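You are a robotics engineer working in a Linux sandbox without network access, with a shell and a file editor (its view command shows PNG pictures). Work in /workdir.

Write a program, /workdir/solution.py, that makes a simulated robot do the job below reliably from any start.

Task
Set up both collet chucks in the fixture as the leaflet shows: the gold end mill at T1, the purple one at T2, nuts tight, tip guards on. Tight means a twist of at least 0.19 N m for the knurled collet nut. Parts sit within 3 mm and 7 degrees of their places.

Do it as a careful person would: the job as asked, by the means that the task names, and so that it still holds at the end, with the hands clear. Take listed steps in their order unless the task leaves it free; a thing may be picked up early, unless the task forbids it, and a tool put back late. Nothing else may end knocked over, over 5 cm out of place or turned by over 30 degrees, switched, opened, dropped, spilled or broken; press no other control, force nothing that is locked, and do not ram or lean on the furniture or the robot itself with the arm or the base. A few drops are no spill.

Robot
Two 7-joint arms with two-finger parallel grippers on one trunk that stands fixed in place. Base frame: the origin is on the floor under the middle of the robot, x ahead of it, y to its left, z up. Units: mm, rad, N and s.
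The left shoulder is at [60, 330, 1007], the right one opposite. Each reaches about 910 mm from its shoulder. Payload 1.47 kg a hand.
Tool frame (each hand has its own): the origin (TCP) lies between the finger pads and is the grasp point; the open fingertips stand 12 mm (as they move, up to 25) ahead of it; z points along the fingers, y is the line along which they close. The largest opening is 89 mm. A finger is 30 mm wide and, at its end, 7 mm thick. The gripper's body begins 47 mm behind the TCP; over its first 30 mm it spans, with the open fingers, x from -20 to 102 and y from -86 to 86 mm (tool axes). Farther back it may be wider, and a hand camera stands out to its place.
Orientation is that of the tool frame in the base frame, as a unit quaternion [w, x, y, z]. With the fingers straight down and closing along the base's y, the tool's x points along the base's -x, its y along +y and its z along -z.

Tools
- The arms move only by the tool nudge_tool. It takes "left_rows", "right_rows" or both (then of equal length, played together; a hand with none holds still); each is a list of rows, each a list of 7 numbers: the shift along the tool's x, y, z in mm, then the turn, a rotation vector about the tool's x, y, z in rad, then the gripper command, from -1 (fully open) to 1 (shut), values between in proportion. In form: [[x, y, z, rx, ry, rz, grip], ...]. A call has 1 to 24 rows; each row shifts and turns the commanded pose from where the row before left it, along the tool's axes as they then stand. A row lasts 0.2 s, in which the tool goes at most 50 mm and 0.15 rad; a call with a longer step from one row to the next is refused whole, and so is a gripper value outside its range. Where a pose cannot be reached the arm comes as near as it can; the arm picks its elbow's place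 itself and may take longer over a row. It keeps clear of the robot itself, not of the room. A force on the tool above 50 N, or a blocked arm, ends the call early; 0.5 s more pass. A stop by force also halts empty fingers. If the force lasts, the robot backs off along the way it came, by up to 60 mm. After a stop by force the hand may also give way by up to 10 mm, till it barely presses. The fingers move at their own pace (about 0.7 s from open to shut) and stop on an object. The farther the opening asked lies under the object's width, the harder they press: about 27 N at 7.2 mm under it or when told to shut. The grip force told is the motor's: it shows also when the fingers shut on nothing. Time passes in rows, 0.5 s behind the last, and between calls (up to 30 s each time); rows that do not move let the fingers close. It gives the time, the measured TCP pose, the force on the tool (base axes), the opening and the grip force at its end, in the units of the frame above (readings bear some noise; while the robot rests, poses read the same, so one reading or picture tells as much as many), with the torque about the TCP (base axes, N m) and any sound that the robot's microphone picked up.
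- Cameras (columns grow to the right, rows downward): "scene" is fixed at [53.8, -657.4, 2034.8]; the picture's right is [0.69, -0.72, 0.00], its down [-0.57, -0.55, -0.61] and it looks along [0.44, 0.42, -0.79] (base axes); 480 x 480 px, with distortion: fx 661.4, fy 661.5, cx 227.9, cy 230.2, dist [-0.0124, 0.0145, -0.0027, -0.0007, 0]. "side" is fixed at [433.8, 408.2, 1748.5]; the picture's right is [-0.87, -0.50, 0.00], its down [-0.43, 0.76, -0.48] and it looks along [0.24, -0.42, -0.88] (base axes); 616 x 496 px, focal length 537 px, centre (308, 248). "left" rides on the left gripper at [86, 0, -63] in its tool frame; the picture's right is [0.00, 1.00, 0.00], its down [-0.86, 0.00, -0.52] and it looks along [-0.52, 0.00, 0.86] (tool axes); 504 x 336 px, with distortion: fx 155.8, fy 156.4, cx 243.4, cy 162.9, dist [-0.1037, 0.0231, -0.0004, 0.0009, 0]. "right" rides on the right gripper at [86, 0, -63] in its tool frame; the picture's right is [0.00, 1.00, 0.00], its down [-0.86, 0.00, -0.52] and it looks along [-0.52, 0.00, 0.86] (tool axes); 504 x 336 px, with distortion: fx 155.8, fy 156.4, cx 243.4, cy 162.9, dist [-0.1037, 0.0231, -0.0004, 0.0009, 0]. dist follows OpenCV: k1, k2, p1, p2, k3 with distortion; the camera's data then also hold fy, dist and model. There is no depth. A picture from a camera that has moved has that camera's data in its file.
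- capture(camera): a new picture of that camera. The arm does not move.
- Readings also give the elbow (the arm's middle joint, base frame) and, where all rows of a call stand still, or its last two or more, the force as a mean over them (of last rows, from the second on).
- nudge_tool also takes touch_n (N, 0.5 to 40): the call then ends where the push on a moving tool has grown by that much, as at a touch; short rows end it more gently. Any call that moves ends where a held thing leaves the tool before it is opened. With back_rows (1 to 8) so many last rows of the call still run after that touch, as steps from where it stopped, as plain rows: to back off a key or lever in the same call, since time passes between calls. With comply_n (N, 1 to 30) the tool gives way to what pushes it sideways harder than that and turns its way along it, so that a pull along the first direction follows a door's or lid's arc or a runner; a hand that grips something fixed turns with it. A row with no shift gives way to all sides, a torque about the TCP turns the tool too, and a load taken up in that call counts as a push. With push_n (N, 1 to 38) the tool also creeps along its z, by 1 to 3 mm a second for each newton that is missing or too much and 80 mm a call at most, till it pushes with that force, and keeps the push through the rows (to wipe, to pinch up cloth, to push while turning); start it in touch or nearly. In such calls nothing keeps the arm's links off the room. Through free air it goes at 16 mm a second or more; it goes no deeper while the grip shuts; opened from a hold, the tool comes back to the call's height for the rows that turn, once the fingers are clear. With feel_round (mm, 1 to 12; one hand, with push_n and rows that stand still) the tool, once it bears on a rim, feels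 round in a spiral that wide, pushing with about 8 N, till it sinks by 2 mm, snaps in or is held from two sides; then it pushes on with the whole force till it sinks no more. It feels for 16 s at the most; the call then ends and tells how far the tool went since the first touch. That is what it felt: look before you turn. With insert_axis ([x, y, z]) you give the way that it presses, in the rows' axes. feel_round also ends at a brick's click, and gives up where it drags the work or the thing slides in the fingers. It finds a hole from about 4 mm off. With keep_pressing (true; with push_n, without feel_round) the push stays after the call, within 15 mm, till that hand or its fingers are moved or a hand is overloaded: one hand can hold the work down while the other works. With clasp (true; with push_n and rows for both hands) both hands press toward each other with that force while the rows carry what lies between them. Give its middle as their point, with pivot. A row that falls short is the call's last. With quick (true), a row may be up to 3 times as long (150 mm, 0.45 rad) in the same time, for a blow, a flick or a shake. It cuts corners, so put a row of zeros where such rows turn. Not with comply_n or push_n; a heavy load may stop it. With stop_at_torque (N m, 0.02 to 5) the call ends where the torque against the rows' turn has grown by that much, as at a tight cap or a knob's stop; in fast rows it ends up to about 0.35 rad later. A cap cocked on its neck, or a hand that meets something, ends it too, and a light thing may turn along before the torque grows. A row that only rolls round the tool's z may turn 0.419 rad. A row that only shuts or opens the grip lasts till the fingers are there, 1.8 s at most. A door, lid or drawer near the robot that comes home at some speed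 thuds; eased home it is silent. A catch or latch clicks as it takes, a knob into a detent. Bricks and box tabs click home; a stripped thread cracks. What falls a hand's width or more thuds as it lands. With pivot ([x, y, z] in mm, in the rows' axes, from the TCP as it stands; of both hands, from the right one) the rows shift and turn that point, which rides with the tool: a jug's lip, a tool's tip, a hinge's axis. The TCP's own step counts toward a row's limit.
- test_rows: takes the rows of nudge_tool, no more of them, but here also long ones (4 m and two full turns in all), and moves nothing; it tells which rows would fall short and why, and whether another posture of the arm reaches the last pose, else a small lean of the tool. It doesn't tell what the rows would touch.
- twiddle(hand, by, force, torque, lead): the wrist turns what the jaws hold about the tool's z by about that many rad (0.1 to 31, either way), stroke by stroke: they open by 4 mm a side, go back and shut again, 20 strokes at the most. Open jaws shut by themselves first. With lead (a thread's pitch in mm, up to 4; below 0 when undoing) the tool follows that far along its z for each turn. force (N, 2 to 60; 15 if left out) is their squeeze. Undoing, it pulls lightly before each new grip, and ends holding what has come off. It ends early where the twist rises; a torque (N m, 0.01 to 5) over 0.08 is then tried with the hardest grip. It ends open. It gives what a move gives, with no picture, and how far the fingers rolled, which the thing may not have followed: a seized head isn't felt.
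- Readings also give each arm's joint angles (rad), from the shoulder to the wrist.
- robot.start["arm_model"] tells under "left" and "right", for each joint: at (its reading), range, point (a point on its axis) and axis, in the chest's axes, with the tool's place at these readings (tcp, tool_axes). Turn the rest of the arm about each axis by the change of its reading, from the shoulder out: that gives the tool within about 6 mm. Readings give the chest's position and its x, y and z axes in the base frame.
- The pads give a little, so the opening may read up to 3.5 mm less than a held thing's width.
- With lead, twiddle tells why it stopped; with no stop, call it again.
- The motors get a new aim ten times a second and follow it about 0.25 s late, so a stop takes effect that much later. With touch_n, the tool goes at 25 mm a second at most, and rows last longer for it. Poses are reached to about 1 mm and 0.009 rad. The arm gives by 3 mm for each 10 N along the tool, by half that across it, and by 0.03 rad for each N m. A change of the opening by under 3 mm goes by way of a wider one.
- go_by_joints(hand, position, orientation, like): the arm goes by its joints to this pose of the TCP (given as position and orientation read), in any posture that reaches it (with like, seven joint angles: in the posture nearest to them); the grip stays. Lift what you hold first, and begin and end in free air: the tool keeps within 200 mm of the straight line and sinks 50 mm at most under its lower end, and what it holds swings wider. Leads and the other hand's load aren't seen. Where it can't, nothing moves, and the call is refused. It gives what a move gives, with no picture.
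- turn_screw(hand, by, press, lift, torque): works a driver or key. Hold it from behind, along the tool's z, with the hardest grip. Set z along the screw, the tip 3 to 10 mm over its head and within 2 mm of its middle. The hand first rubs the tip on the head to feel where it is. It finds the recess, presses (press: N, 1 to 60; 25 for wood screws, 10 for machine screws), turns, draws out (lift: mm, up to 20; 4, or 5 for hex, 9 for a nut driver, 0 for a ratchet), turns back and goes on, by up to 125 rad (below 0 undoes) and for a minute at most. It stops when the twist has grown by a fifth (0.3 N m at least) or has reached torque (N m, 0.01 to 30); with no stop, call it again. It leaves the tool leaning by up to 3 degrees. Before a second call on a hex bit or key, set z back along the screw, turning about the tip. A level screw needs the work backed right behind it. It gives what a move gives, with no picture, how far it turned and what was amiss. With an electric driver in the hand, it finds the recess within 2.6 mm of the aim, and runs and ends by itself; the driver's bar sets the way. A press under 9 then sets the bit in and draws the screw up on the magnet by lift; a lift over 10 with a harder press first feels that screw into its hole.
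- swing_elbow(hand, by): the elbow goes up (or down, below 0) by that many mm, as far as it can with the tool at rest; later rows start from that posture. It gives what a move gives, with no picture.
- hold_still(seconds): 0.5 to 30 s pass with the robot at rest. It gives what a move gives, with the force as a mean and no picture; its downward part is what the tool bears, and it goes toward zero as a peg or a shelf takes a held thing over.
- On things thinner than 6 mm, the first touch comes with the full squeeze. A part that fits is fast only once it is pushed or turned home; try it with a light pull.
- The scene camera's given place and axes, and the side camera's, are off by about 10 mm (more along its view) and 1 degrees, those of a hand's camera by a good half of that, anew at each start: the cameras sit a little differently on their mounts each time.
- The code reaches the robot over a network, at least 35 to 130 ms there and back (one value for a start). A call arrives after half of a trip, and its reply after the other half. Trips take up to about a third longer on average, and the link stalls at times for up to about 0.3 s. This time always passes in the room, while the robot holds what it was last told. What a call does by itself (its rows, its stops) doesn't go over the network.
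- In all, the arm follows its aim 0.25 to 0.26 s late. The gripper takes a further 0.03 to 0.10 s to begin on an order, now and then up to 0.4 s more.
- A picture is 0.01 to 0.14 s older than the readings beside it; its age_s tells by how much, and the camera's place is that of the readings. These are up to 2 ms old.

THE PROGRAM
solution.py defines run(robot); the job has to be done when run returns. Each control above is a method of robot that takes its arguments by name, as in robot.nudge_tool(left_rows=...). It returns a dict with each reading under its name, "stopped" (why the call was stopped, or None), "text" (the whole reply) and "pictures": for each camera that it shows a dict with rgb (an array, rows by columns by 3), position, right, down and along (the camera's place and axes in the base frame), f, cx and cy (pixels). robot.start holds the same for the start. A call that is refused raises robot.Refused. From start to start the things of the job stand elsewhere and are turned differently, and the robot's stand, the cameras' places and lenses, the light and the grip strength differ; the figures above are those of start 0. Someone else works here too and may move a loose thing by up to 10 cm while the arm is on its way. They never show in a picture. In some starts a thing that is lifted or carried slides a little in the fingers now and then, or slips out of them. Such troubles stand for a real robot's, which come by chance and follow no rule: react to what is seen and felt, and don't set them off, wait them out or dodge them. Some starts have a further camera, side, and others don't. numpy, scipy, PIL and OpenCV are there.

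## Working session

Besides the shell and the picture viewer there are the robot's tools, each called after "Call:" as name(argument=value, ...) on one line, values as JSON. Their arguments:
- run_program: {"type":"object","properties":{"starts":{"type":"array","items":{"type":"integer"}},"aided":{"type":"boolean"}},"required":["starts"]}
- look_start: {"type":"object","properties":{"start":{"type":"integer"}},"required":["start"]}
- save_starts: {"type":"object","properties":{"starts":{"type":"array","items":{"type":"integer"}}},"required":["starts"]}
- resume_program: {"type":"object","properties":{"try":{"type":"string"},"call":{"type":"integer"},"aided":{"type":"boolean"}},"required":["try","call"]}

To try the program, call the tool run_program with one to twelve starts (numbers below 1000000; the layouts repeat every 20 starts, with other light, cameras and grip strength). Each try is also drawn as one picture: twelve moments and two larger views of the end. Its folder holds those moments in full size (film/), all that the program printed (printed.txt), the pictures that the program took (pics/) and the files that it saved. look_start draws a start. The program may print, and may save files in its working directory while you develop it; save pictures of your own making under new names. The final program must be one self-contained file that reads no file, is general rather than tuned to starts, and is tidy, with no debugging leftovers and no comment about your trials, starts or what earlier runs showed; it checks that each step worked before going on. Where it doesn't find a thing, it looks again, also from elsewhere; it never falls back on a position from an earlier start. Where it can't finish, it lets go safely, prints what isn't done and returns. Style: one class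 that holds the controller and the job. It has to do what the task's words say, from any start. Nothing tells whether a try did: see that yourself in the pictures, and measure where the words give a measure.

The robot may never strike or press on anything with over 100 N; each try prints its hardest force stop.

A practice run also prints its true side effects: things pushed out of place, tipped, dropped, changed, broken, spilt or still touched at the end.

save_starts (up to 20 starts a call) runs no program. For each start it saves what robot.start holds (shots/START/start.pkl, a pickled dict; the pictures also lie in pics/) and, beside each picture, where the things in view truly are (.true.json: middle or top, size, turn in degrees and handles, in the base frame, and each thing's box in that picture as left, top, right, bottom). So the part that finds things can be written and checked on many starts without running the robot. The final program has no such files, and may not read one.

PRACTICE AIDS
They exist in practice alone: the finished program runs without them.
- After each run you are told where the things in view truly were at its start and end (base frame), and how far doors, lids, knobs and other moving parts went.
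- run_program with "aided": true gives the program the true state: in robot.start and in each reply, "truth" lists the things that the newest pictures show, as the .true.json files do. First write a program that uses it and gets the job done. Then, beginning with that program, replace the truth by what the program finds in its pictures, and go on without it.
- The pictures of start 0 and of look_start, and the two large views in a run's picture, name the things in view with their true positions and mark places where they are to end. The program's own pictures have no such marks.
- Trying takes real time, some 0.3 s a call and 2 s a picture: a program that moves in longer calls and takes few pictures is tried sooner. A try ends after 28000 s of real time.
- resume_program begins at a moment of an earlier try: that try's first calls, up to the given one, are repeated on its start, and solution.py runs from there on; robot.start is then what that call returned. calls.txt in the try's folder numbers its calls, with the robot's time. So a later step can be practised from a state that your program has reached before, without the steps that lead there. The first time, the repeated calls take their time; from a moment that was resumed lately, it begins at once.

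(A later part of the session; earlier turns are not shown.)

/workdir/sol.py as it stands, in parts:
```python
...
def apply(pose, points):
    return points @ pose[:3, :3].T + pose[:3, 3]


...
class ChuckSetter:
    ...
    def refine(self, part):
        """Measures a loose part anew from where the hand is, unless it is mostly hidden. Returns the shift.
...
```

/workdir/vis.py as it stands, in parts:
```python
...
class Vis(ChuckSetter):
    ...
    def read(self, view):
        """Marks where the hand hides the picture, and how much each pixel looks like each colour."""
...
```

```bash
cd /workdir; sed -n 470,960p sol.py
```

```text
        tip, knuckle_y, knuckle_z = self.finger_geometry(self.gap())
        finger = [box((-15, 15), (inner, inner + 7), (tip, tip - 16)), box((-15, 15), (inner, inner + 13), (tip - 15, tip - 45)),
                  np.vstack([box((-14, 14), (inner, inner + 20), (tip - 42, tip - 65)),
                             box((-12, 12), (knuckle_y, inner), (knuckle_z, -75))])]
        hidden = np.zeros(view.rgb.shape[:2], np.uint8)
        for points in [box((-22, 24), (-54, 54), (-46, -52))] + [piece * (1, side, 1) for piece in finger for side in (-1, 1)]:
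            cv2.fillConvexPoly(hidden, cv2.convexHull(self.project(view, apply(self.pose(), points)).round().astype(np.int32)), 1)
        view.open = 1.0 - cv2.dilate(hidden, np.ones((3, 3), np.uint8)).astype(np.float32)

    @staticmethod
    def read_colours(view):
        """Notes how much each pixel looks like a thing and like each colour, and where the bench is."""
        r, g, b = cv2.split(view.rgb)
        total = r + g + b + 30
        green, warm, light = (2 * g - r - b) / total, (r - b) / total, (r + g + b) / 350
        thing = 1 - soft(green, 0.085, 0.07) * soft(-warm, -0.04, 0.08) * soft(warm, -0.12, 0.06) * soft(light, 0.4, 0.2)
        purple = soft(0.5 * warm - green, 0.03, 0.08)
        yellow, blue = soft(warm, 0.11, 0.16), soft(-warm - 0.5 * green, 0.12, 0.16) * (1 - purple)
        plain = thing * (1 - yellow) * (1 - blue) * (1 - purple)
        likeness = {
            'yellow': 2 * yellow - 1, 'blue': 2 * blue - 1,
            'gold': 0.3 * thing + 1.3 * yellow - 0.35, 'purple': 0.3 * thing + 1.3 * purple - 0.35,
            'yellow ring': 0.6 * thing + 1.2 * soft(warm, 0.1, 0.18) - 0.8,
            'blue ring': 0.6 * thing + 1.2 * soft(-warm - 0.5 * green, 0.06, 0.14) * (1 - purple) - 0.8,
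            'steel': 0.3 * thing + 0.6 * plain - 0.3, 'hole': 1.2 * soft(-light, -0.75, 0.5) - 0.6,
            'dark': 2 * plain * soft(-light, -1.05, 0.5) - 1, 'white': 2 * plain * soft(light, 0.8, 0.5) - 1,
            'bright': plain * (0.3 + 1.4 * soft(light, 0.75, 0.4)) - 0.7,
            'paper': thing * (1 + soft(light, 0.8, 0.5)) - 1, 'seen': np.ones_like(thing)}
        view.thing, view.bench, view.shade = thing, hull_of(thing < 0.3) * view.open, np.log(total / 3)
        view.likeness = np.dstack([likeness[colour] for colour in COLOURS])

    def paint(self, view, shape, pose, canvas, corner=(0, 0), zoom=1.0):
        """Draws a shape at a pose, each piece with the number of its colour, the far ones first."""
        eye = (view.camera[:3, 3] - pose[:3, 3]) @ pose[:3, 2]
        pixels = ((self.project(view, apply(pose, shape.points)) - corner + 0.5) * zoom * 16 - 8).astype(np.int32)
        for k in np.argsort(-np.abs(shape.levels - eye)):
            rows, colour, facing = shape.pieces[k]
            if facing * (eye - shape.levels[k]) >= 0:
                cv2.fillConvexPoly(canvas, cv2.convexHull(pixels[rows]), colour, cv2.LINE_8, 4)
        return canvas

    def unexplained(self, view, known):
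        """The part of the bench in a picture that no known thing covers."""
        covered = np.zeros(view.bench.shape, np.uint8)
        for thing in known:
            if thing is not view.base:
                self.paint(view, thing.kind.shape, thing.pose, covered)
        return view.bench * (covered == 0)

    def based_on(self, view, stand):
        """A view in which the top of a stand, if one is given, passes for the table: it is green wherever it is bare."""
        if stand is None:
            return view
        pieces = self.paint(view, stand.kind.top, stand.pose, np.zeros(view.open.shape, np.uint8))
        top, tones = pieces == COLOURS.index('seen') + 1, np.log(view.rgb + 10)
        view = Record(**{**vars(view), 'base': stand, 'open': view.open * (top | (pieces == 0))})
        if top.any():
            bare = top * (1 - soft(np.abs(tones - np.median(tones[top], axis=0)).max(2), 0.25, 0.15))
            view.rgb = np.float32(view.rgb + bare[..., None] * (TABLE_GREEN - view.rgb))
        self.read_colours(view)
        return view

    def matcher(self, views, shape, pose, slack, known=None):
        """A function that tells how well the shape fits the pictures at poses near this one: score and area seen.

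        With a list of known things, only the bench between them counts.
        """
        windows = []
        for view in views:
            pixels = self.project(view, (apply(pose, shape.points[::3])[:, None] + box(*[(-slack, slack)] * 3)).reshape(-1, 3))
            low, high = np.clip([pixels.min(0) - 2, pixels.max(0) + 3], 0, view.open.shape[::-1]).astype(int)
            if min(high - low) > 4:
                zoom, crop = max(1, min(4, int(150 / max(high - low)))), np.s_[low[1]:high[1], low[0]:high[0]]
                counts = view.open if known is None else self.unexplained(view, known)
                maps = [cv2.resize(plane * counts[crop] / zoom ** 2, None, fx=zoom, fy=zoom)
                        for plane in np.moveaxis(view.likeness[crop], 2, 0)]
                windows.append((view, low, zoom, np.array([0 * maps[0], *maps])))

        def match(trial):
            score = area = 0.0
            for view, corner, zoom, maps in windows:
                colours = self.paint(view, shape, trial, np.zeros(maps.shape[1:], np.uint8), corner, zoom).ravel()
                inside, flat = np.flatnonzero(colours), maps.reshape(len(maps), -1)
                score += flat[colours[inside], inside].sum()
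                area += flat[-1, inside].sum()
            return score, area
        return match

    @staticmethod
    def climb(measure, shape, pose, free, first, last):
        """Moves a shape along the free axes, in strides from first to last, as long as a measure of its pose grows."""
        middle = shape.points.mean(0)
        lever = np.linalg.norm(shape.points - middle, axis=1).max()
        best, stride = measure(pose), first
        while stride >= last:
            improved = False
            for axis in free:
                for step in np.outer((stride, -stride), np.eye(6)[axis]):
                    centre = apply(pose, middle)
                    trial = stepped(frame(centre), step / (1, 1, 1, lever, lever, lever)) @ frame(-centre) @ pose
                    value = measure(trial)
                    if value > best:
                        pose, best, improved = trial, value, True
                        break
            stride /= 1 if improved else 2
        return pose

    def fit_shape(self, views, shape, pose, free, first=4.0, last=0.2, known=None):
        """The pose near this one at which the shape's colours fit the pictures best."""
        match = self.matcher(views, shape, pose, 3 * first, known)
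        pose = self.climb(lambda trial: match(trial)[0], shape, pose, free, first, last)
        score, area = match(pose)
        return Record(pose=pose, score=score, area=area, quality=score / (area + 5))

    def outline_contrast(self, views, shape, pose):
        """How clearly a convex shape is darker than its surroundings all along its outline, from -1 to 1."""
        contrasts = []
        for view in views:
            corners = cv2.convexHull(self.project(view, apply(pose, shape.points)).astype(np.float32))[:, 0]
            sides = np.roll(corners, -1, axis=0) - corners
            lengths = np.linalg.norm(sides, axis=1) + 1e-6
            outward = 1.2 * np.c_[sides[:, 1], -sides[:, 0]] / lengths[:, None]
            pixels = corners + sides * np.float32([1 / 6, 1 / 2, 5 / 6])[:, None, None]
            outside, inside = [cv2.remap(view.shade, np.float32(pixels + way * outward), None, cv2.INTER_LINEAR)
                               for way in (1, -1)]
            contrasts.append(np.average(np.clip((outside - inside) / 0.6, -1, 1).mean(0), weights=lengths))
        return np.mean(contrasts)

    def shades(self, view, points, shifts):
        """The picture's shade at the points, in one row for each shift of them."""
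        pixels = self.project(view, (points + shifts[:, None]).reshape(-1, 3)).astype(np.float32).reshape(len(shifts), -1, 2)
        return cv2.remap(view.shade, pixels, None, cv2.INTER_LINEAR)

    def hole_contrast(self, views, shape, pose, shifts):
        """For each shift of the pose, how clearly the shape's holes are darker than their rims, from -1 to 1."""
        contrasts = []
        for view, (rows, _, facing) in itertools.product(views, shape.pieces):
            circle = apply(pose, shape.points[rows])
            centre = circle.mean(0)
            if facing * (view.camera[:3, 3] - centre) @ pose[:3, 2] > 0:
                outward = 1.2 * (circle - centre) / np.linalg.norm(circle[0] - centre)
                rim, hole = self.shades(view, circle + outward, shifts), self.shades(view, circle - outward, shifts)
                contrasts.append(np.clip((rim - hole) / 0.15, -1, 1).mean(1))
        return np.mean(contrasts, axis=0) if contrasts else np.zeros(len(shifts))

    def openness(self, views, kind, pose):
        """Above 0 if the upper end of a part is shaded unevenly like a bore, below 0 if it is flat, 0 if it is not seen."""
        face = apply(pose, np.vstack([ring(kind.radius * share, kind.height) for share in (0.2, 0.45, 0.65)]))
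        shifts, evidence = box(*[np.arange(-2, 2.1, 0.5)] * 3), 0.0
        for view in views:
            sight = view.camera[:3, 3] - face.mean(0)
            if sight @ pose[:3, 2] > 0.25 * np.linalg.norm(sight):
                evidence += self.shades(view, face, shifts).std(1).min() - 0.11
        return evidence

    def spots(self, view, colour, height, known, least):
        """Where the three largest unexplained patches of a colour lie, if they are at that height."""
        mask = (view.likeness[..., COLOURS.index(colour)] > 0) & (self.unexplained(view, known) > 0)
        _, _, stats, centres = cv2.connectedComponentsWithStats(
            cv2.erode(mask.astype(np.uint8), np.ones((2, 2), np.uint8)), connectivity=4)
        order = [k for k in 1 + np.argsort(-stats[1:, cv2.CC_STAT_AREA])[:3] if stats[k, cv2.CC_STAT_AREA] >= least]
        return self.on_level(view, centres[order], height) if order else np.zeros((0, 3))

    # ------------------------------------------------------------- calibration

    def find_fixture(self, views):
        """The fixture's rough pose, from its blue plate as the two cameras see it."""
        sight_lines = [[(view.camera[:3, 3], point) for point in self.spots(view, 'blue', 0, (), 30)] for view in views]
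        found = []
        for (eye_a, a), (eye_b, b) in itertools.product(*sight_lines):
            (s, t), *_ = np.linalg.lstsq(np.c_[a - eye_a, eye_b - b], eye_b - eye_a, rcond=None)
            point = eye_a + s * (a - eye_a)
            if np.linalg.norm(point - eye_b - t * (b - eye_b)) < 40 and s > 0.1:
                found += [self.fit_shape(views, FIXTURE.shape, frame(point - 20 * UP) @ spin(angle), (X, Y, Z, YAW), 16, 0.5, ())
                          for angle in (0, 45, 90, 135)]
        best = max(found, key=lambda sighting: sighting.score, default=None)
        return best.pose if best and best.quality > 0.2 else None

    @staticmethod
    def rims(fixture):
        """Points on the inner and outer rims of both sockets, clear of the keys, with their tangents."""
        angles = np.radians(np.r_[np.arange(32, 149, 4), np.arange(212, 329, 4)])
        points = [ring(radius, FIXTURE.height, angles) + (side * SOCKET_SPACING / 2, 0, 0)
                  for side in (1, -1) for radius in (32.2, 17.6)]
        tangents = [ring(way, 0, angles + np.pi / 2) for way in (-1, 1, -1, 1)]
        return apply(fixture, np.vstack(points)), np.vstack(tangents) @ fixture[:3, :3].T

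    def edges(self, view, points, tangents, window):
        """The strongest bright-to-dark edge across each point: its pixel, the normal there, and whether it is usable."""
        pixels = self.project(view, points)
        along = self.project(view, points + 0.1 * tangents) - pixels
        normals = np.c_[along[:, 1], -along[:, 0]] / (np.linalg.norm(along, axis=1)[:, None] + 1e-9)
        offsets = np.arange(-window - 0.5, window + 0.51, 0.25)
        samples = (pixels[:, None] + normals[:, None] * offsets[:, None]).astype(np.float32)
        profile = cv2.remap(view.rgb, samples, None, cv2.INTER_CUBIC)
        change, offsets = profile[:, 4:] - profile[:, :-4], offsets[2:-2]
        contrast = np.linalg.norm(change, axis=2) * (change[..., 0] < 0)
        best = np.argmax(contrast * np.exp(-(offsets / window) ** 2 / 3), axis=1)
        near = np.abs(offsets - offsets[best][:, None]) < 0.8
        weights = near * np.maximum(contrast - 0.7 * contrast[np.arange(len(best)), best][:, None], 0) + 1e-9
        found = pixels + normals * ((weights @ offsets) / weights.sum(1))[:, None]
        usable = cv2.remap(view.open, pixels[None].astype(np.float32), None, cv2.INTER_LINEAR)[0] > 0.9
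        return found, normals, usable & (contrast.max(1) > 8)

    def fit_rims(self, views, level_known=False):
        """Fits the fixture's pose and the camera's true seat on the hand to the socket rims. Returns the share that fits."""
        arm = self.arm
        for window in (9, 7, 5, 4, 3, 2, 2, 1.5, 1.5):
            found = [self.edges(view, *self.rims(arm.fixture), window) for view in views]

            def misses(values):
                points = self.rims(arm.fixture @ frame(values[:3]) @ spin(values[3]))[0]
                pixels = np.concatenate([((self.project(view, points[ok], values[4:]) - edge[ok]) * normals[ok]).sum(1)
                                         for view, (edge, normals, ok) in zip(views, found)])
                damped = np.sign(pixels) * np.sqrt(np.log1p((pixels / max(0.3, window / 5)) ** 2))
                return np.r_[damped, values[4:7] / 3, values[7:] / 0.005, values[2] * 100 * level_known]

            result = least_squares(misses, np.r_[np.zeros(4), arm.mount], x_scale='jac', max_nfev=12)
            arm.fixture, arm.mount = arm.fixture @ frame(result.x[:3]) @ spin(result.x[3]), result.x[4:]
        return np.mean(np.abs(result.fun) < 1)

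    def feel_level(self):
        """Corrects the fixture's height by touching the nearer socket's rim with the shut fingertips."""
        sockets = [self.socket(station)[:3, 3] for station in (0, 1)]
        socket = min(sockets, key=lambda point: np.linalg.norm(point - self.arm.shoulder))
        azimuth = heading(self.arm.fixture[:3, 1] * np.sign(self.arm.fixture[0, 1]))
        edge = np.array([-FINGER_HALF_WIDTH, 0, self.finger_geometry(0)[0]])
        pose = tool_at(socket, azimuth, 26)
        pose = frame(socket + spin(azimuth)[:3, 0] * -25 - apply(pose, edge)) @ pose
        self.set_opening(0)
        self.travel(lift(35) @ pose)
        self.go(lift(20) @ pose, stride=6)
        if not self.touch(lift(-28) @ pose, 3, stride=1):
            raise Setback('the socket could not be felt')
        self.arm.fixture = lift(apply(self.pose(), edge)[2] - socket[2]) @ self.arm.fixture
        self.withdraw()

    def calibrate(self, arm):
        """Measures the fixture from several sides, and turns its frame so that x points to T1 with its yellow label."""
        self.use(arm)
        views = []
        for height in (180, 200):
            rim = arm.fixture[:3, 3] + FIXTURE.height * UP
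            for turn, back, aside in ((-50, 25, 0), (-15, 30, 90), (0, 130, 0), (20, 30, -90), (55, 25, 0)):
                self.travel(self.viewpoint(rim, (-back, -arm.side * aside, height), 31, arm.side * turn))
                views.append(self.look())
            arm.fixture = self.fit_shape(views, FIXTURE.shape, arm.fixture, (X, Y, Z, YAW), 8, 0.5).pose
            if self.fit_rims(views) > 0.5:
                break
        else:
            raise Setback('the sockets could not be measured')
        self.feel_level()
        self.fit_rims(views, level_known=True)
        feet = [lift(-FIXTURE.height) @ self.socket(station) for station in (0, 1)]
        yellow = [sum(self.matcher(views, LABEL, foot, 0)(foot)) for foot in feet]
        if yellow[1] > yellow[0]:
            arm.fixture = arm.fixture @ spin(180)

    def get_bearings(self):
        """Finds the fixture, and calibrates each hand's camera on it."""
        for self.arm in self.arms:
            self.go_home()
        for shift in ((0, 0, 0), (60, -100, 30), (0, 60, 80)):
            views = []
            for self.arm in self.arms:
                self.go(frame(np.multiply(shift, (1, self.arm.side, 1))) @ self.home_pose())
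                views.append(self.look())
                self.go_home()
            fixture = self.find_fixture(views)
            if fixture is not None:
                break
        else:
            raise Setback('the fixture was not found')
        for arm in self.arms:
            arm.fixture = fixture
        self.furniture = [Record(kind=FIXTURE, pose=fixture)]
        for arm in self.arms[::-1]:
            if not self.retry(self.calibrate, arm):
                raise Setback('the %s camera could not be calibrated' % arm.name)
        self.furniture[0].pose = self.arm.fixture

    # ------------------------------------------------------------------ survey

    def bearing(self, point, arm=None):
        return heading(point - (arm or self.arm).shoulder)

    def viewpoint(self, point, offset, tilt, turn=0.0):
        """A tool pose with the camera at an offset from a point (ahead, left, up, as the hand faces), drawn back into reach."""
        azimuth = self.bearing(point) + turn
        pose = tool_at(point, azimuth, tilt)
        pose[:3, 3] = point + spin(azimuth)[:3, :3] @ offset - pose[:3, :3] @ CAMERA
        while self.stretch(self.arm, self.raised(pose)) > LONGEST_STRETCH:
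            pose[:3, 3] -= 10 * spin(self.bearing(pose[:3, 3]))[:3, 0]
        return self.raised(pose)

    def survey(self, turn=0.0):
        """Looks over the whole bench with both hands, and finds the stands and the loose parts anew.

        With the hands turned for a second opinion, or if a part is missing, it also looks closer at all that is on the table.
        """
        views = []
        for arm in sorted(self.arms, key=lambda arm: arm is not self.arm):
            self.use(arm)
            for back, aside in ((40, 90), (120, 260)):
                self.travel(self.viewpoint(arm.fixture[:3, 3] + (-back, arm.side * aside, 0), (0, 0, 320), 26, turn))
                views.append(self.look())
        self.take_stock(views)
        if turn or self.missing():
            self.take_stock(views + self.closer_views(views))
        self.surveyed = True

    def closer_views(self, views):
        """Pictures from two sides of each place on the table where the views show a part, or something unexplained."""
        points = [self.middle(part) for part in self.loose if part.support == 'table'] + self.leftovers(views)
        closer, visited = [], []
        for point in sorted(points, key=lambda point: -self.arm.side * point[1]):
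            if all(np.linalg.norm(point - other) > 50 for other in visited):
                visited.append(point)
                with suppress(*self.troubles):
                    self.use_nearest(point)
                    closer += self.look_round(point, 180)
        return closer

    def take_stock(self, views):
        """Finds the furnishings and the parts in them, then explains what is left over, trying first the places known so far."""
        earlier = [part for part in self.loose if part.support == 'table' and not part.base]
        del self.furniture[1:]
        self.loose = [part for part in self.loose if part.support == 'station']
        for kind in (LEAFLET, CHUCK_STAND, MILL_STAND):
            self.find_furnishing(views, kind)
        for stand in self.furniture[1:]:
            self.accept([self.in_stand(views, kind, stand.pose @ frame(place))
                         for place in stand.kind.places for kind in stand.kind.holds], stand.kind.proof)
        while self.missing():
            known, kinds = self.known(), {kind.name: kind for kind in self.missing()}.values()
            guesses = [(kind, point, 3.0 if kind is CHUCK else 1.0) for point in self.leftovers(views) for kind in kinds]
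            guesses += [(part.kind, self.middle(part), 1.6) for part in earlier if part.kind in kinds]
            sightings = [self.on_table(self.best_views(views, point, known), kind, point, known) for kind, point, _ in guesses]
            for sighting, (_, _, odds) in zip(sightings, guesses):
                sighting.score *= odds
            for stand, kind in itertools.product(self.furniture[1:], kinds):
                sightings += self.on_top(views, kind, stand, known) if kind in stand.kind.holds else []
            if not self.accept(sightings, FAINTEST):
                break

    def known(self, without=None):
        return [thing for thing in self.furniture + self.loose + self.fitted if thing is not without]

    def missing(self):
        kinds = list(PARTS)
        for part in self.loose + self.fitted:
            kinds.remove(part.kind)
        return kinds

    def find_furnishing(self, views, kind):
        known = self.known()
        points = [point for view in views for point in self.spots(view, kind.colour, self.table + kind.height / 2, known, 150)]
        points = [point for k, point in enumerate(points) if all(np.linalg.norm(point - other) > 40 for other in points[:k])]
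        found = [self.fit_shape(views, kind.shape, frame(point - UP * kind.height / 2) @ spin(angle), (X, Y, YAW), 16, 4, known)
                 for point in points for angle in ((-135, -90, -45) if kind is LEAFLET else (0, 45, 90, 135))]
        best = max(found, key=lambda sighting: sighting.score, default=None)
        if best and best.quality > 0.3:
            best = self.fit_shape(views, kind.shape, best.pose, (X, Y, YAW), 2, 0.25, known)
            self.furniture.append(Record(kind=kind, pose=best.pose))

    def leftovers(self, views):
        """Places on the table where the views agree on something that is not known yet."""
        xs, ys = np.arange(-300, 240, 3.0), np.arange(-600, 600, 3.0)
        grid = box(xs, ys, [0]) + self.arm.fixture[:3, 3]

        def votes(masks, height):
            pixels = [self.project(view, grid + height * UP).astype(np.float32).reshape(len(xs), len(ys), 2) for view in views]
            return sum(cv2.remap(mask, where, None, cv2.INTER_LINEAR) for mask, where in zip(masks, pixels))

        clear = [cv2.erode(self.unexplained(view, self.known()), np.ones((3, 3), np.uint8)) for view in views]
        weight = 0
        for height in (58, 33, 18, 5):
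            seen, filled = votes(clear, height), votes([mask * view.thing for mask, view in zip(clear, views)], height)
            weight = np.maximum(weight, filled * (filled > 0.7 * seen) * (seen > (0.9 if height < 10 else 1.9)))
        table = cv2.erode(hull_of(votes([view.bench * (1 - view.thing) for view in views], 0) > 0.7), np.ones((7, 7), np.uint8))
        count, labels = cv2.connectedComponents(cv2.morphologyEx(table * (weight > 0), cv2.MORPH_OPEN, np.ones((2, 2), np.uint8)))
        patches = sorted((weight.ravel() * (labels.ravel() == k) for k in range(1, count)), key=np.sum, reverse=True)
        points, columns = [np.average(grid, 0, patch) + 5 * UP for patch in patches if patch.sum() > 8], self.obstacles()
        return [point for point in points if self.clearance(point[None], columns) > 3][:14]

    def best_views(self, views, point, known=()):
        """The two nearest views in which a point is not hidden."""
        def rank(view):
            pixel = self.project(view, point[None])[None].astype(np.float32)
            hidden = cv2.remap(self.unexplained(view, known), pixel, None, cv2.INTER_LINEAR)[0, 0] < 0.5
            return hidden, np.linalg.norm(view.camera[:3, 3] - point)
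        return sorted(views, key=rank)[:2]

    def in_stand(self, views, kind, pose):
        found = self.fit_shape(self.best_views(views, apply(pose, UP * kind.height)), kind.crown, pose, (X, Y), 2)
        return Record(kind=kind, support='stand', base=None, **vars(found))

    def on_top(self, views, kind, stand, known):
        """Clear sightings of a kind of part that has fallen onto the top of a stand."""
        views = [self.based_on(view, stand) for view in self.best_views(views, apply(stand.pose, UP * stand.kind.height))]
        sightings = [self.on_table(views, kind, point, known) for point in apply(stand.pose, stand.kind.spots)]
        return [sighting for sighting in sightings if self.convincing(sighting, 0.35)]

    def on_table(self, views, kind, point, known):
        """The best fit of a kind of part near a point on the table: lying or standing on an end that can bear it."""
        spot = frame((*point[:2], self.ground(views[0].base)))
        starts = [(spot, (X, Y), 1.05)] + [(self.flipped(spot, kind), (X, Y), 1.0)] * (kind not in MILLS)
        for rest in kind.rests:
            lying = [self.lying_at(spot @ spin(angle) @ frame((along * kind.height, 0, 0)), kind, 0, rest)
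                     for angle in range(0, 360, 20) for along in (-0.15, 0, 0.15)]
            lying.sort(key=self.matcher(views, kind.shape, lying[0], 0.7 * kind.height, known), reverse=True)
            opposite = next(pose for pose in lying if pose[:2, 2] @ lying[0][:2, 2] < 0)
            starts += [(pose, (X, Y, YAW), 0.96) for pose in (lying[0], opposite)]
        fits = []
        for pose, free, odds in starts:
            fits.append(self.fit_shape(views, self.telling_shape(kind, pose), pose, free, max(4, kind.height / 15), 0.5, known))
            fits[-1].score *= odds
        return Record(kind=kind, support='table', base=views[0].base, **vars(max(fits, key=lambda found: found.score)))

    @staticmethod
    def telling_shape(kind, pose):
        """What to look for of a part on the table. An upright shank mirrors the table, and hardly shows."""
        return kind.crown if kind in MILLS and not lies(pose) else kind.shape

    @staticmethod
    def lying_at(spot, kind, azimuth, rest=None):
        lean, height = rest or kind.rests[0]
        return spot @ lift(height) @ spin(azimuth, lean) @ lift(-kind.height / 2)

    @staticmethod
    def flipped(pose, kind):
        return pose @ lift(kind.height) @ spin(0, 180)

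    def accept(self, sightings, quality):
        """Takes the best sightings as the parts that are missing, one for each place. Returns whether there were any."""
        before = len(self.loose)
        for sighting in sorted(sightings, key=lambda sighting: -sighting.score):
            middle, spread = self.middle(sighting), self.spread(sighting)
            apart = all(np.linalg.norm((middle - self.middle(part))[:2]) > spread + self.spread(part)
                        for part in self.loose[before:])
            if apart and sighting.kind in self.missing() and self.convincing(sighting, quality):
                self.loose.append(sighting)
        return len(self.loose) > before

    @staticmethod
    def middle(part):
        return apply(part.pose, UP * part.kind.height / 2)

    @staticmethod
    def spread(part):
        """How far a part reaches from its middle, seen from above."""
        return max(part.kind.radius, lies(part.pose) * part.kind.height / 2)

    @staticmethod
    def convincing(sighting, quality=FAINTEST):
        return sighting.area > 20 and sighting.quality > quality

    def look_from(self, point, direction, height=115):
        """A close picture of a point, from its far side (direction 0), its left (90) or its right (-90)."""
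        ahead, aside, _ = spin(direction)[:3, 0]
        tilt = np.clip(np.linalg.norm((point - self.arm.shoulder)[:2]) / 10 - 46, 6, 30)
        back = height * np.tan(np.radians(tilt - 13)) * abs(aside)
        self.travel(self.viewpoint(point, (95 * ahead - back, 95 * aside, height), tilt, 6 * aside))
        return self.look()

    def look_round(self, point, height=115):
        return [self.look_from(point, 90 * side, height) for side in (self.arm.side, -self.arm.side)]

    def examine(self, part):
        """Looks closely how a part stands or lies on the table; one that lies is looked at from one end too."""
        kind, point, known = part.kind, self.middle(part), self.known(without=part)
        self.use_nearest(point)
        views = [self.based_on(view, part.base) for view in self.look_round(point)]
        found = self.on_table(views, kind, point, known)
        direction = wrap(2 * (heading(found.pose[:3, 2]) - self.bearing(point))) / 2
        if self.convincing(found) and lies(found.pose) and abs(direction) < 55:
            views.append(self.based_on(self.look_from(self.middle(found), direction), part.base))
            found = self.on_table(views, kind, self.middle(found), known)
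        if not self.convincing(found):
            raise Setback('the %s is no longer where it was' % kind.name)
        part.pose = self.nut_pose(views, self.middle(found)) if kind is NUT else found.pose
        if kind in GUARDS:
            part.pose = min(found.pose, self.flipped(found.pose, kind), key=lambda pose: self.openness(views, kind, pose))

    def nut_pose(self, views, point):
        """How a nut stands or lies near a point. It is dark and nearly round every way, so only its edges tell."""
        spot, shifts, poses = frame((*point[:2], self.table)), box(*[np.arange(-1.5, 2, 0.5)] * 3), []
        contrast = partial(self.outline_contrast, views, NUT.shape)
        for pose in [spot, self.flipped(spot, NUT)] + [self.lying_at(spot, NUT, angle) for angle in range(0, 360, 30)]:
            pose = self.fit_shape(views, NUT.shape, pose, (X, Y), 2, 1).pose
            poses.append(self.climb(contrast, NUT.shape, pose, (X, Y, YAW), 2, 0.2))
```

```bash
cd /workdir; sed -n 960,1402p sol.py
```

```text
            poses.append(self.climb(contrast, NUT.shape, pose, (X, Y, YAW), 2, 0.2))
        return max(poses, key=lambda pose: contrast(pose) + self.hole_contrast(views, NUT.shape, pose, shifts).max())

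    def refine(self, part):
        """Measures a loose part anew from where the hand is, unless it is mostly hidden. Returns the shift.

        One view tells little about the length of a part that lies, so that is moved only across it.
        """
        kind, views = part.kind, [self.based_on(self.look(), part.base)]
        shape, known, quality = kind.crown, None, 0.3
        if part.support == 'table':
            shape, known, quality = self.telling_shape(kind, part.pose), self.known(without=part), FAINTEST
        open_area, whole_area = [self.matcher(views, shape, part.pose, 0, others)(part.pose)[1] for others in (known, None)]
        if open_area < 0.5 * whole_area:
            return np.eye(4)
        found = self.fit_shape(views, shape, part.pose, (X, Y), known=known)
        found.kind = kind
        axis = found.pose[:3, 2] * (1, 1, 0) * lies(part.pose)
        along = axis @ (self.middle(found) - self.middle(part))
        found.pose = frame(-along * axis) @ found.pose
        moved = max(np.linalg.norm(self.middle(found) - self.middle(part)) / 10, abs(along) / max(10, kind.height / 5))
        if moved > 1 or not self.convincing(found, quality):
            raise Setback('the %s is no longer where it was' % kind.name)
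        shift, part.pose = found.pose @ np.linalg.inv(part.pose), found.pose
        return shift

    def inspect(self, kind, station):
        """Looks from two sides for a part on its station. Returns how far from its seat it stands."""
        seat = self.socket(station) @ lift(kind.seat)
        views = self.look_round(apply(seat, UP * kind.height))
        if kind is CHUCK:
            shifts = box(np.arange(-3, 4), np.arange(-3, 4), np.arange(-4, 17, 0.5))
            found = zip(self.hole_contrast(views, kind.crown, seat, shifts), shifts)
        else:
            fits = [self.fit_shape(views, kind.crown, lift(height) @ seat, (X, Y, Z), 2)
                    for height in np.linspace(0, kind.entry * 0.75, 4)]
            found = [(fit.quality, (fit.pose - seat)[:3, 3]) for fit in fits]
        found = [(quality, offset) for quality, offset in found if np.hypot(*offset[:2]) < 9 and offset[2] > -9]
        quality, offset = max(found, key=lambda sighting: sighting[0], default=(0, None))
        if quality < kind.proof:
            raise Setback('the %s is not on its station' % kind.name)
        return offset

    # ---------------------------------------------------------------- planning

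    def socket(self, station, arm=None):
        """The middle of the rim of T1 (station 0) or T2 (station 1), as an arm has measured it."""
        return (arm or self.arm).fixture @ frame(((0.5 - station) * SOCKET_SPACING, 0, FIXTURE.height))

    def swivel(self, arm, pose):
        """How far the hand is turned from facing away from its shoulder."""
        return wrap(azimuth_of(pose) - self.bearing(pose[:3, 3], arm))

    @staticmethod
    def stretch(arm, pose):
        """How far the wrist is from the shoulder at a tool pose."""
        axis = pose[:3, 2]
        reach = pose[:3, 3] - 247 * axis - arm.shoulder
        across = reach - (reach @ axis) * axis
        return np.linalg.norm(reach - 76 * across / np.linalg.norm(across))

    def strain(self, arm, pose):
        """How awkward a tool pose is for an arm; infinite where the wrist is out of reach, there or on the way up from there."""
        stretch = max(self.stretch(arm, pose), self.stretch(arm, lift(100) @ pose))
        if stretch > LONGEST_STRETCH:
            return np.inf
        return (max(stretch - 600, 0) / 20) ** 2 + (self.swivel(arm, pose) / 50) ** 2 + max(-arm.side * pose[1, 3], 0) / 40

    def pad_height(self, tilt, gap):
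        """How high over the table the pads are when the fingertips touch it."""
        return FINGER_HALF_WIDTH * abs(np.sin(np.radians(tilt))) + (self.finger_geometry(gap)[0] - PAD) * np.cos(np.radians(tilt))

    def over_ground(self, pose, gap, part):
        """How high the hand's lowest point is over what a part rests on."""
        return apply(pose, self.hand_points(gap))[:, 2].min() - self.ground(part.base)

    def grasps(self, arm, part):
        """Ways to hold a part: the tool's pose, the opening, the cost, and whether the part can be fitted like that."""
        kind, bearing = part.kind, self.bearing(self.middle(part), arm)
        if lies(part.pose):
            yield from self.side_grasps(part)
            yield from self.end_grasps(part)
        elif part.pose[2, 2] < 0:
            width, grip = kind.side_grips[0]
            height = max(self.pad_height(55, width) + 2, kind.height - grip)
            point = frame((*self.middle(part)[:2], self.ground(part.base) + height))
            back = np.array([min(kind.rests[0][1] - self.pad_height(-35, width), 0), 0, 0])
            for azimuth in bearing + np.r_[-120:-49:10, 50:121:10]:
                yield Record(pose=tool_at(apply(point @ spin(azimuth), back), azimuth, 55), gap=width, cost=0, fits=False)
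        else:
            for tilt, azimuth in itertools.product((24, 28, 32, 36, 42), bearing + np.r_[-90:91:10]):
                pose = tool_at(apply(part.pose, UP * kind.grip), azimuth, tilt)
                yield Record(pose=pose, gap=kind.width, cost=(tilt - 24) / 8, fits=True)

    def side_grasps(self, part):
        """Ways to hold a part that lies. The hand may tilt along the part and roll round it, as long as the pads bite."""
        kind, axis = part.kind, part.pose[:3, 2]
        tilts, rolls = (-30, -22, -15, -10, 0, 15, 25, 35, 45), (0, -10, 10, -15, 15, -25, 25)
        for (width, grip), turn, tilt, roll in itertools.product(kind.side_grips, (0, 180), tilts, rolls):
            rolled = frame(apply(part.pose, UP * grip), Rotation.from_rotvec(axis * np.radians(roll)).as_matrix())
            pose = rolled @ tool_at((0, 0, 0), heading(axis) + turn, tilt)
            rise = max(-self.over_ground(pose, width, part), 0) / rolled[2, 2]
            bite = self.pad_height(tilt, width) - rise
            x, y, _ = np.abs(apply(np.linalg.inv(pose) @ part.pose, kind.shape.points)).T
            if bite > 1.8 and not np.any((x < FINGER_HALF_WIDTH + 7) & (y > width / 2 + 4)):
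                spare = (width, grip) != kind.side_grips[0]
                firm = not spare and bite > min(0.85 * kind.radius, 7.5)
                yield Record(pose=frame(rise * rolled[:3, 2]) @ pose, gap=width,
                             cost=abs(tilt + 15) / 15 + abs(roll) / 10 + 15 / bite + 2 * spare,
                             fits=firm and 0 < self.slope(np.linalg.inv(pose) @ part.pose) < 81)

    def end_grasps(self, part):
        """Ways to hold a part that lies by two flat faces, to move it away from what it has rolled against."""
        kind, axis = part.kind, part.pose[:3, 2]
        width, middle = np.ptp(kind.faces), apply(part.pose, UP * np.mean(kind.faces))
        along = frame(middle) @ spin(heading(axis), -np.degrees(np.arcsin(axis[2])))
        for turn, tilt, aside in itertools.product((-90, 90), (-25, -12, 0, 12, 25, 40), (-12, -6, 0, 6, 12)):
            pose = along @ tool_at((0, 0, 0), turn, tilt) @ frame((aside, 0, -kind.standoff))
            pose = lift(max(-self.over_ground(pose, width, part), 0)) @ pose
            x, _, z = apply(np.linalg.inv(pose), middle)
            if abs(x) < FINGER_HALF_WIDTH - 2 and z - kind.standoff < self.finger_geometry(width)[0] - 2:
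                yield Record(pose=pose, gap=width, cost=3 + width / kind.radius + abs(x) / 6, fits=False)

    @staticmethod
    def slope(hold):
        """The tilt that the tool has when the part that it holds is upright."""
        return np.degrees(np.arctan2(hold[0, 2], -hold[2, 2]))

    def placing(self, hold, foot, azimuth, lean=0.0):
        """The tool pose that puts the held part's foot at a point, with the part leaning towards the azimuth."""
        pose = tool_at(foot, azimuth, self.slope(hold) - lean)
        return frame(foot - (pose @ hold)[:3, 3]) @ pose

    def cost(self, arm, pose, opening, columns):
        """What speaks against a tool pose: the arm's strain, and nearness to the columns."""
        strain = self.strain(arm, pose)
        room = self.clearance(apply(pose, self.hand_points(opening)), columns) if np.isfinite(strain) else 0
        return strain + (max(22 - room, 0) / 6) ** 2 if room > 2 else np.inf

    def plans(self, part, station):
        """Grasps, best first, each with its arm and the tool's place at the station, or None if it needs a second grasp."""
        columns, plans = self.obstacles(without=part), []
        for arm in self.arms:
            seat = apply(self.socket(station, arm), UP * part.kind.seat)
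            beside = columns[np.linalg.norm(columns[:, :2] - seat[:2], axis=1) > 30]
            for grasp in self.grasps(arm, part):
                grasp.arm, grasp.opening, grasp.place = arm, grasp.gap + (13 if lies(part.pose) else 20), None
                grasp.cost += self.cost(arm, grasp.pose, grasp.opening, columns)
                if grasp.fits and np.isfinite(grasp.cost):
                    places = [self.placing(np.linalg.inv(grasp.pose) @ part.pose, seat, self.bearing(seat, arm) + turn)
                              for turn in ((0, -10, 10, -20, 20) if lies(part.pose) else (0,))]
                    costs = [self.cost(arm, place, grasp.opening, beside) for place in places]
                    grasp.place = places[np.argmin(costs)]
                grasp.cost += 12 if grasp.place is None else min(costs)
                plans.append(grasp)
        return sorted((plan for plan in plans if np.isfinite(plan.cost)), key=lambda plan: plan.cost)

    def plan(self, part, station):
        """The best grasp that its arm can reach."""
        for plan in self.plans(part, station)[:25]:
            self.use(plan.arm)
            way = [lift(80) @ plan.pose, plan.pose, lift(80) @ plan.pose]
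            if self.in_reach(way + ([lift(125) @ plan.place, plan.place] if part.pose[2, 2] > 0.7 else [])):
                return plan
        raise Setback('there is no way to grasp the ' + part.kind.name)

    def resting_place(self):
        """A tool pose that lays the held part on a free spot, turned so that a second grasp can bring it upright."""
        part, kind, columns, places = self.load, self.load.kind, self.obstacles(), []
        lying, tool = part.pose, part.grasp
        if not lies(part.pose):
            lying = self.lying_at(frame(self.ground(part.base) * UP), kind, 180)
            tool = self.placing(part.hold, lying[:3, 3], 0, -90)
        origin = frame((*apply(lying, UP * kind.height / 2)[:2], self.ground(part.base))) @ spin(heading(lying[:3, 2]))
        width, grip = kind.side_grips[0]
        for spot in box(np.arange(-170, 1, 28), np.arange(-40, 401, 40) * self.arm.side, [0]) + self.arm.fixture[:3, 3]:
            for azimuth in self.bearing(spot) + np.array((-100, -70, 70, 100)):
                move = frame(spot) @ spin(azimuth) @ np.linalg.inv(origin)
                place, second = move @ tool, tool_at(apply(move @ lying, UP * grip) + 12 * UP, azimuth, -15)
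                cost = sum(self.cost(self.arm, pose, max(width + 40, part.gap + 16), columns) for pose in (place, second))
                if np.isfinite(cost) and self.clearance(apply(move @ lying, kind.shape.points), columns) > 25:
                    way_there = step_between(self.arm.aim, place)
                    places.append((cost + np.linalg.norm(way_there[:3]) / 150 + np.linalg.norm(way_there[3:]) / 2, place))
        for _, place in sorted(places, key=lambda place: place[0])[:25]:
            if self.in_reach([lift(60) @ self.arm.aim, lift(80) @ place, place]):
                return place
        raise Setback('there is no room to lay the %s down' % kind.name)

    # ---------------------------------------------------------------- handling

    def check_load(self):
        if self.load and self.gap() < self.load.gap - 4:
            raise Setback('the %s slipped out of the fingers' % self.load.kind.name)

    def close_on(self, kind, width):
        self.set_opening(0)
        if abs(self.gap() - width) > 3:
            self.set_opening(width + 20)
            raise Setback('the fingers missed the ' + kind.name)

    def pick(self, part, plan):
        """Comes down on a part, measuring it on the way, and grips it. A thin one is taken with the tips on the table."""
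        self.travel(self.raised(lift(55) @ plan.pose))
        grasp = self.refine(part) @ plan.pose
        self.set_opening(plan.opening)
        self.go(self.raised(lift(25) @ grasp, plan.opening), stride=15)
        grasp = self.refine(part) @ grasp
        skims = self.over_ground(grasp, plan.gap, part) < 1
        self.go(lift(7 * skims) @ grasp, stride=5, touch_n=10)
        if np.linalg.norm(apply(self.refine(part), grasp[:3, 3]) - grasp[:3, 3]) > 3:
            raise Setback('the %s is moving' % part.kind.name)
        if skims:
            touched = self.touch(lift(-5) @ grasp, 3, stride=1)
            level = self.over_ground(self.pose(), self.gap(), part) if touched else 0
            if level > 4:
                raise Setback('the fingers landed on something')
            part.pose = lift(level) @ part.pose
            self.play([lift(level) @ grasp], trust=0)
        self.close_on(part.kind, plan.gap)
        part.grasp, part.gap, part.hold = self.pose(), self.gap(), np.linalg.inv(self.pose()) @ part.pose
        part.hold[1, 3] -= apply(part.hold, UP * np.mean(part.kind.faces))[1]
        self.load = part

    def release(self):
        """Takes off any push, lets go of what the fingers hold and draws the hand up."""
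        gap, self.load = self.load.gap if self.load else self.gap(), None
        if self.pose()[2, 3] > self.arm.aim[2, 3] + 3:
            self.play([self.pose()], trust=0)
        self.set_opening(gap + 16)
        self.withdraw()

    def put_down(self, place):
        """Lowers the held part until it or the hand touches, and lets it go."""
        part = self.load
        self.travel(lift(self.headroom([place], self.outline())) @ place)
        self.touch(lift(-4) @ place, 6, stride=2)
        part.pose = self.pose() @ part.hold
        self.release()

    def withdraw(self):
        self.go(self.raised(lift(20) @ self.arm.aim), stride=15)
        self.set_opening(OPEN)

    def carry_to(self, place):
        """Brings the held part low over the open bench to the front of its station, where a fall would do least harm."""
        if self.load.support != 'station':
            point = place[:3, 3] - 120 * spin(azimuth_of(place))[:3, 0]
            pose = tool_at((*point[:2], self.table), azimuth_of(place), min(self.slope(self.load.hold), 30))
            self.go(*self.route(lift(self.headroom([pose], self.outline())) @ pose)[:-1], stride=30, trust=0.7)
            self.check_load()

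    def insert(self, station, azimuth):
        """Lowers the held part onto its station by touch, feeling round for the way in if it meets a rim, and lets it go."""
        part, kind = self.load, self.load.kind
        seat = apply(self.socket(station), UP * kind.seat)
        place = self.placing(part.hold, seat, azimuth)
        self.carry_to(place)
        self.travel(lift(kind.entry + 22) @ place)
        self.go(lift(kind.entry + 16) @ place, stride=4)
        self.touch(lift(-8) @ place, 12)
        if self.pose()[2, 3] - place[2, 3] > kind.entered:
            self.play([self.arm.aim] * 2, trust=1, feel_round=4, push_n=10, insert_axis=(-self.arm.aim[2, :3]).tolist())
            self.check_load()
        if self.pose()[2, 3] - place[2, 3] > max(kind.entered, 13):
            raise Setback('the %s did not go in' % kind.name)
        self.release()

    def let_go(self):
        """After a setback, puts what the hand still holds back where it was, and draws the hand up as far as it can."""
        if self.load:
            with suppress(*self.troubles):
                self.check_load()
                self.put_down(self.load.grasp)
        with suppress(*self.troubles):
            if self.arm.opening == 0:
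                self.release()
            else:
                self.withdraw()

    # ------------------------------------------------------------------- steps

    def fetch(self, part, station):
        """Takes a part into the hand so that it can be fitted, turning it on the table first if need be. Returns the plan."""
        for _ in range(3):
            if part.support == 'table':
                self.examine(part)
            plan = self.plan(part, station)
            self.pick(part, plan)
            if plan.place is not None:
                return plan
            self.put_down(self.resting_place())
            part.support, part.base = 'table', None
        raise Setback('the %s could not be turned upright' % part.kind.name)

    def fit(self, kind, station):
        """Brings a part of this kind to its station, and looks whether it sits there."""
        parts = [part for part in self.loose if part.kind is kind]
        if not parts:
            raise Setback('no %s was found' % kind.name)
        seat = self.socket(station) @ lift(kind.seat)
        part = min(parts, key=lambda part: np.linalg.norm(self.middle(part) - seat[:3, 3]) + 500 * (part.pose[2, 2] < 0.7))
        plan = self.fetch(part, station)
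        self.attempt(self.insert, station, azimuth_of(plan.place))
        part.pose, part.support, part.base = seat, None, None
        offset = self.inspect(kind, station)
        part.pose, part.support = frame(offset) @ seat, 'station'
        if np.linalg.norm(offset) > (12 if kind is CHUCK else 4):
            raise Setback('the %s does not sit right' % kind.name)
        part.pose = seat
        self.loose = [other for other in self.loose if other is not part]
        self.fitted.append(part)

    def take_hold(self, kind, station, height):
        """Grips a fitted part that stands so far over its seat, at the start of a clockwise stroke."""
        point = apply(self.socket(station), UP * (kind.seat + height + kind.grip))
        grasp = tool_at(point, self.bearing(point) + 45, 28)
        self.travel(self.raised(grasp))
        self.set_opening(kind.width + 14)
        self.go(grasp, stride=10)
        self.close_on(kind, kind.width)

    def turn(self, station, degrees, stride, sink=0.0, **options):
        """Turns the gripped part clockwise round its station. Returns why it stopped, if it did."""
        return self.play(arc(self.arm.aim, self.socket(station)[:3, 3], -degrees, stride, sink), trust=0, **options)

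    def go_back(self, kind, station, height):
        """Opens the fingers, swings them back for the next stroke and grips again."""
        point = apply(self.socket(station), UP * (kind.seat + height + kind.grip))
        self.set_opening(kind.width + 14)
        azimuth = self.bearing(point) + 45
        swing = arc(self.arm.aim, point, wrap(azimuth - azimuth_of(self.arm.aim)), 7.5)
        self.go(*swing[:-1], tool_at(point, azimuth, 28), trust=0.4)
        self.close_on(kind, kind.width)

    def twist(self, station):
        """The torque with which the gripped part resists being turned clockwise."""
        lever = (self.pose()[:3, 3] - self.socket(station)[:3, 3]) / 1000
        return self.reading('moment')[2] + np.cross(lever, self.reading('wrist_force'))[2]

    def feel_for_keys(self, station):
        """Turns the gripped chuck bit by bit under a light push, by a quarter at most. Returns whether it met the keys.

        It has met them when it sinks, or when it will not turn even after it is eased up over a snag.
        """
        self.go(lift(-4) @ self.arm.aim, trust=0)
        level = self.pose()[2, 3]
        for _ in range(9):
            caught = self.turn(station, 10, 1.5, stop_at_torque=0.3)
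            if self.pose()[2, 3] < level - 2.5:
                return True
            if caught:
                self.go(lift(3) @ self.arm.aim, trust=0)
                return bool(self.turn(station, 7, 1.5, stop_at_torque=0.3))
        return False

    def key_in(self, station):
        """Turns a chuck until its slots drop over the socket's keys, and pushes it home."""
        self.use_nearest(self.socket(station)[:3, 3])
        self.take_hold(CHUCK, station, 4)
        for _ in range(5):
            if self.feel_for_keys(station):
                self.turn(station, -1.5, 1)
                self.touch(lift(-10) @ self.arm.aim, 12)
                break
            self.go_back(CHUCK, station, 4)
        self.release()
        if self.inspect(CHUCK, station)[2] > 2.5:
            raise Setback('the chuck did not drop onto its keys')

    def tighten(self, station):
        """Runs a nut down stroke by stroke, then turns it on in small steps until the twist shows it tight."""
        self.use_nearest(self.socket(station)[:3, 3])
        self.take_hold(NUT, station, 0)
        for quarter in range(1, 4 * NUT_TURNS + 7):
            if self.turn(station, 90, 4, NUT_PITCH / 4, stop_at_torque=0.2):
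                break
            self.go_back(NUT, station, -NUT_PITCH * min(quarter / 4, NUT_TURNS))
        self.go_back(NUT, station, -NUT_PITCH * NUT_TURNS)
        twist = 0.0
        for _ in range(20):
            self.turn(station, 4, 2)
            twist = max(twist, self.twist(station))
            if twist > NUT_TWIST:
                break
        self.release()
        if twist < LEAST_TWIST or self.inspect(NUT, station)[2] > 2.5 - NUT_PITCH * NUT_TURNS:
            raise Setback('the nut did not get tight')

    # ----------------------------------------------------------------- the job

    @staticmethod
    def report(text):
        print(text)

    def attempt(self, step, *arguments):
        """Tries a step once, and lets go if it fails. Returns whether it worked."""
        try:
            step(*arguments)
            return True
        except self.troubles as setback:
            self.report(setback)
            self.let_go()
            return False

    def retry(self, step, *arguments):
        return any(self.attempt(step, *arguments) for _ in range(3))

    def persist(self, step, *arguments):
        """Tries a step until it works, looking over the bench again after each setback. Returns whether it did."""
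        for turn in (0, 0, 25, -25, 0, 40, -40, 0, 15, -15):
            if (self.surveyed or self.attempt(self.survey, turn)) and self.attempt(step, *arguments):
                return True
            self.surveyed = False
        return False

    def steps(self):
        """The leaflet's steps, each with its name, its method and that method's arguments, of which the station is the last."""
        steps = [step for station in (0, 1)
                 for step in (('chuck', self.fit, CHUCK, station), ('chuck keyed', self.key_in, station))]
        steps += [(kinds[station].name, self.fit, kinds[station], station) for kinds in (COLLETS, MILLS) for station in (0, 1)]
        steps += [step for station in (1, 0)
                  for step in (('nut', self.fit, NUT, station), ('nut tight', self.tighten, station))]
        return steps + [(GUARDS[station].name, self.fit, GUARDS[station], station) for station in (0, 1)]

    def run(self):
        undone = self.steps()
        try:
            self.get_bearings()
            given_up = set()
            for step in self.steps():
                if step[-1] not in given_up and self.persist(*step[1:]):
                    undone.remove(step)
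                else:
                    given_up.add(step[-1])
            self.retry(self.park)
        except self.troubles as setback:
            self.report(setback)
        if undone:
            print('Not done: ' + ', '.join('T%d %s' % (station + 1, name) for name, *_, station in undone))


def run(robot):
    ChuckSetter(robot).run()
```

```bash
cd /workdir; python - <<'E'
s=open('sol.py').read()
a="""        if np.linalg.norm(apply(self.refine(part), grasp[:3, 3]) - grasp[:3, 3]) > 3:
"""
b="""        if np.linalg.norm(apply(self.refine(part), grasp[:3, 3]) - grasp[:3, 3]) > (6 if part.base else 3):
"""
assert s.count(a)==1
open('sol.py','w').write(s.replace(a,b))
E
awk 'length>130' sol.py; python -c "import sol"; python -m pyflakes sol.py 2>/dev/null; cp sol.py old/sol_047.py; cp sol.py solution.py; grep -n "open(\|truth\|import " solution.py
```

```text
7:import itertools
8:from contextlib import suppress
9:from functools import partial
10:from types import SimpleNamespace as Record
12:import cv2
13:import numpy as np
14:from scipy.optimize import least_squares
15:from scipy.spatial.transform import Rotation
```

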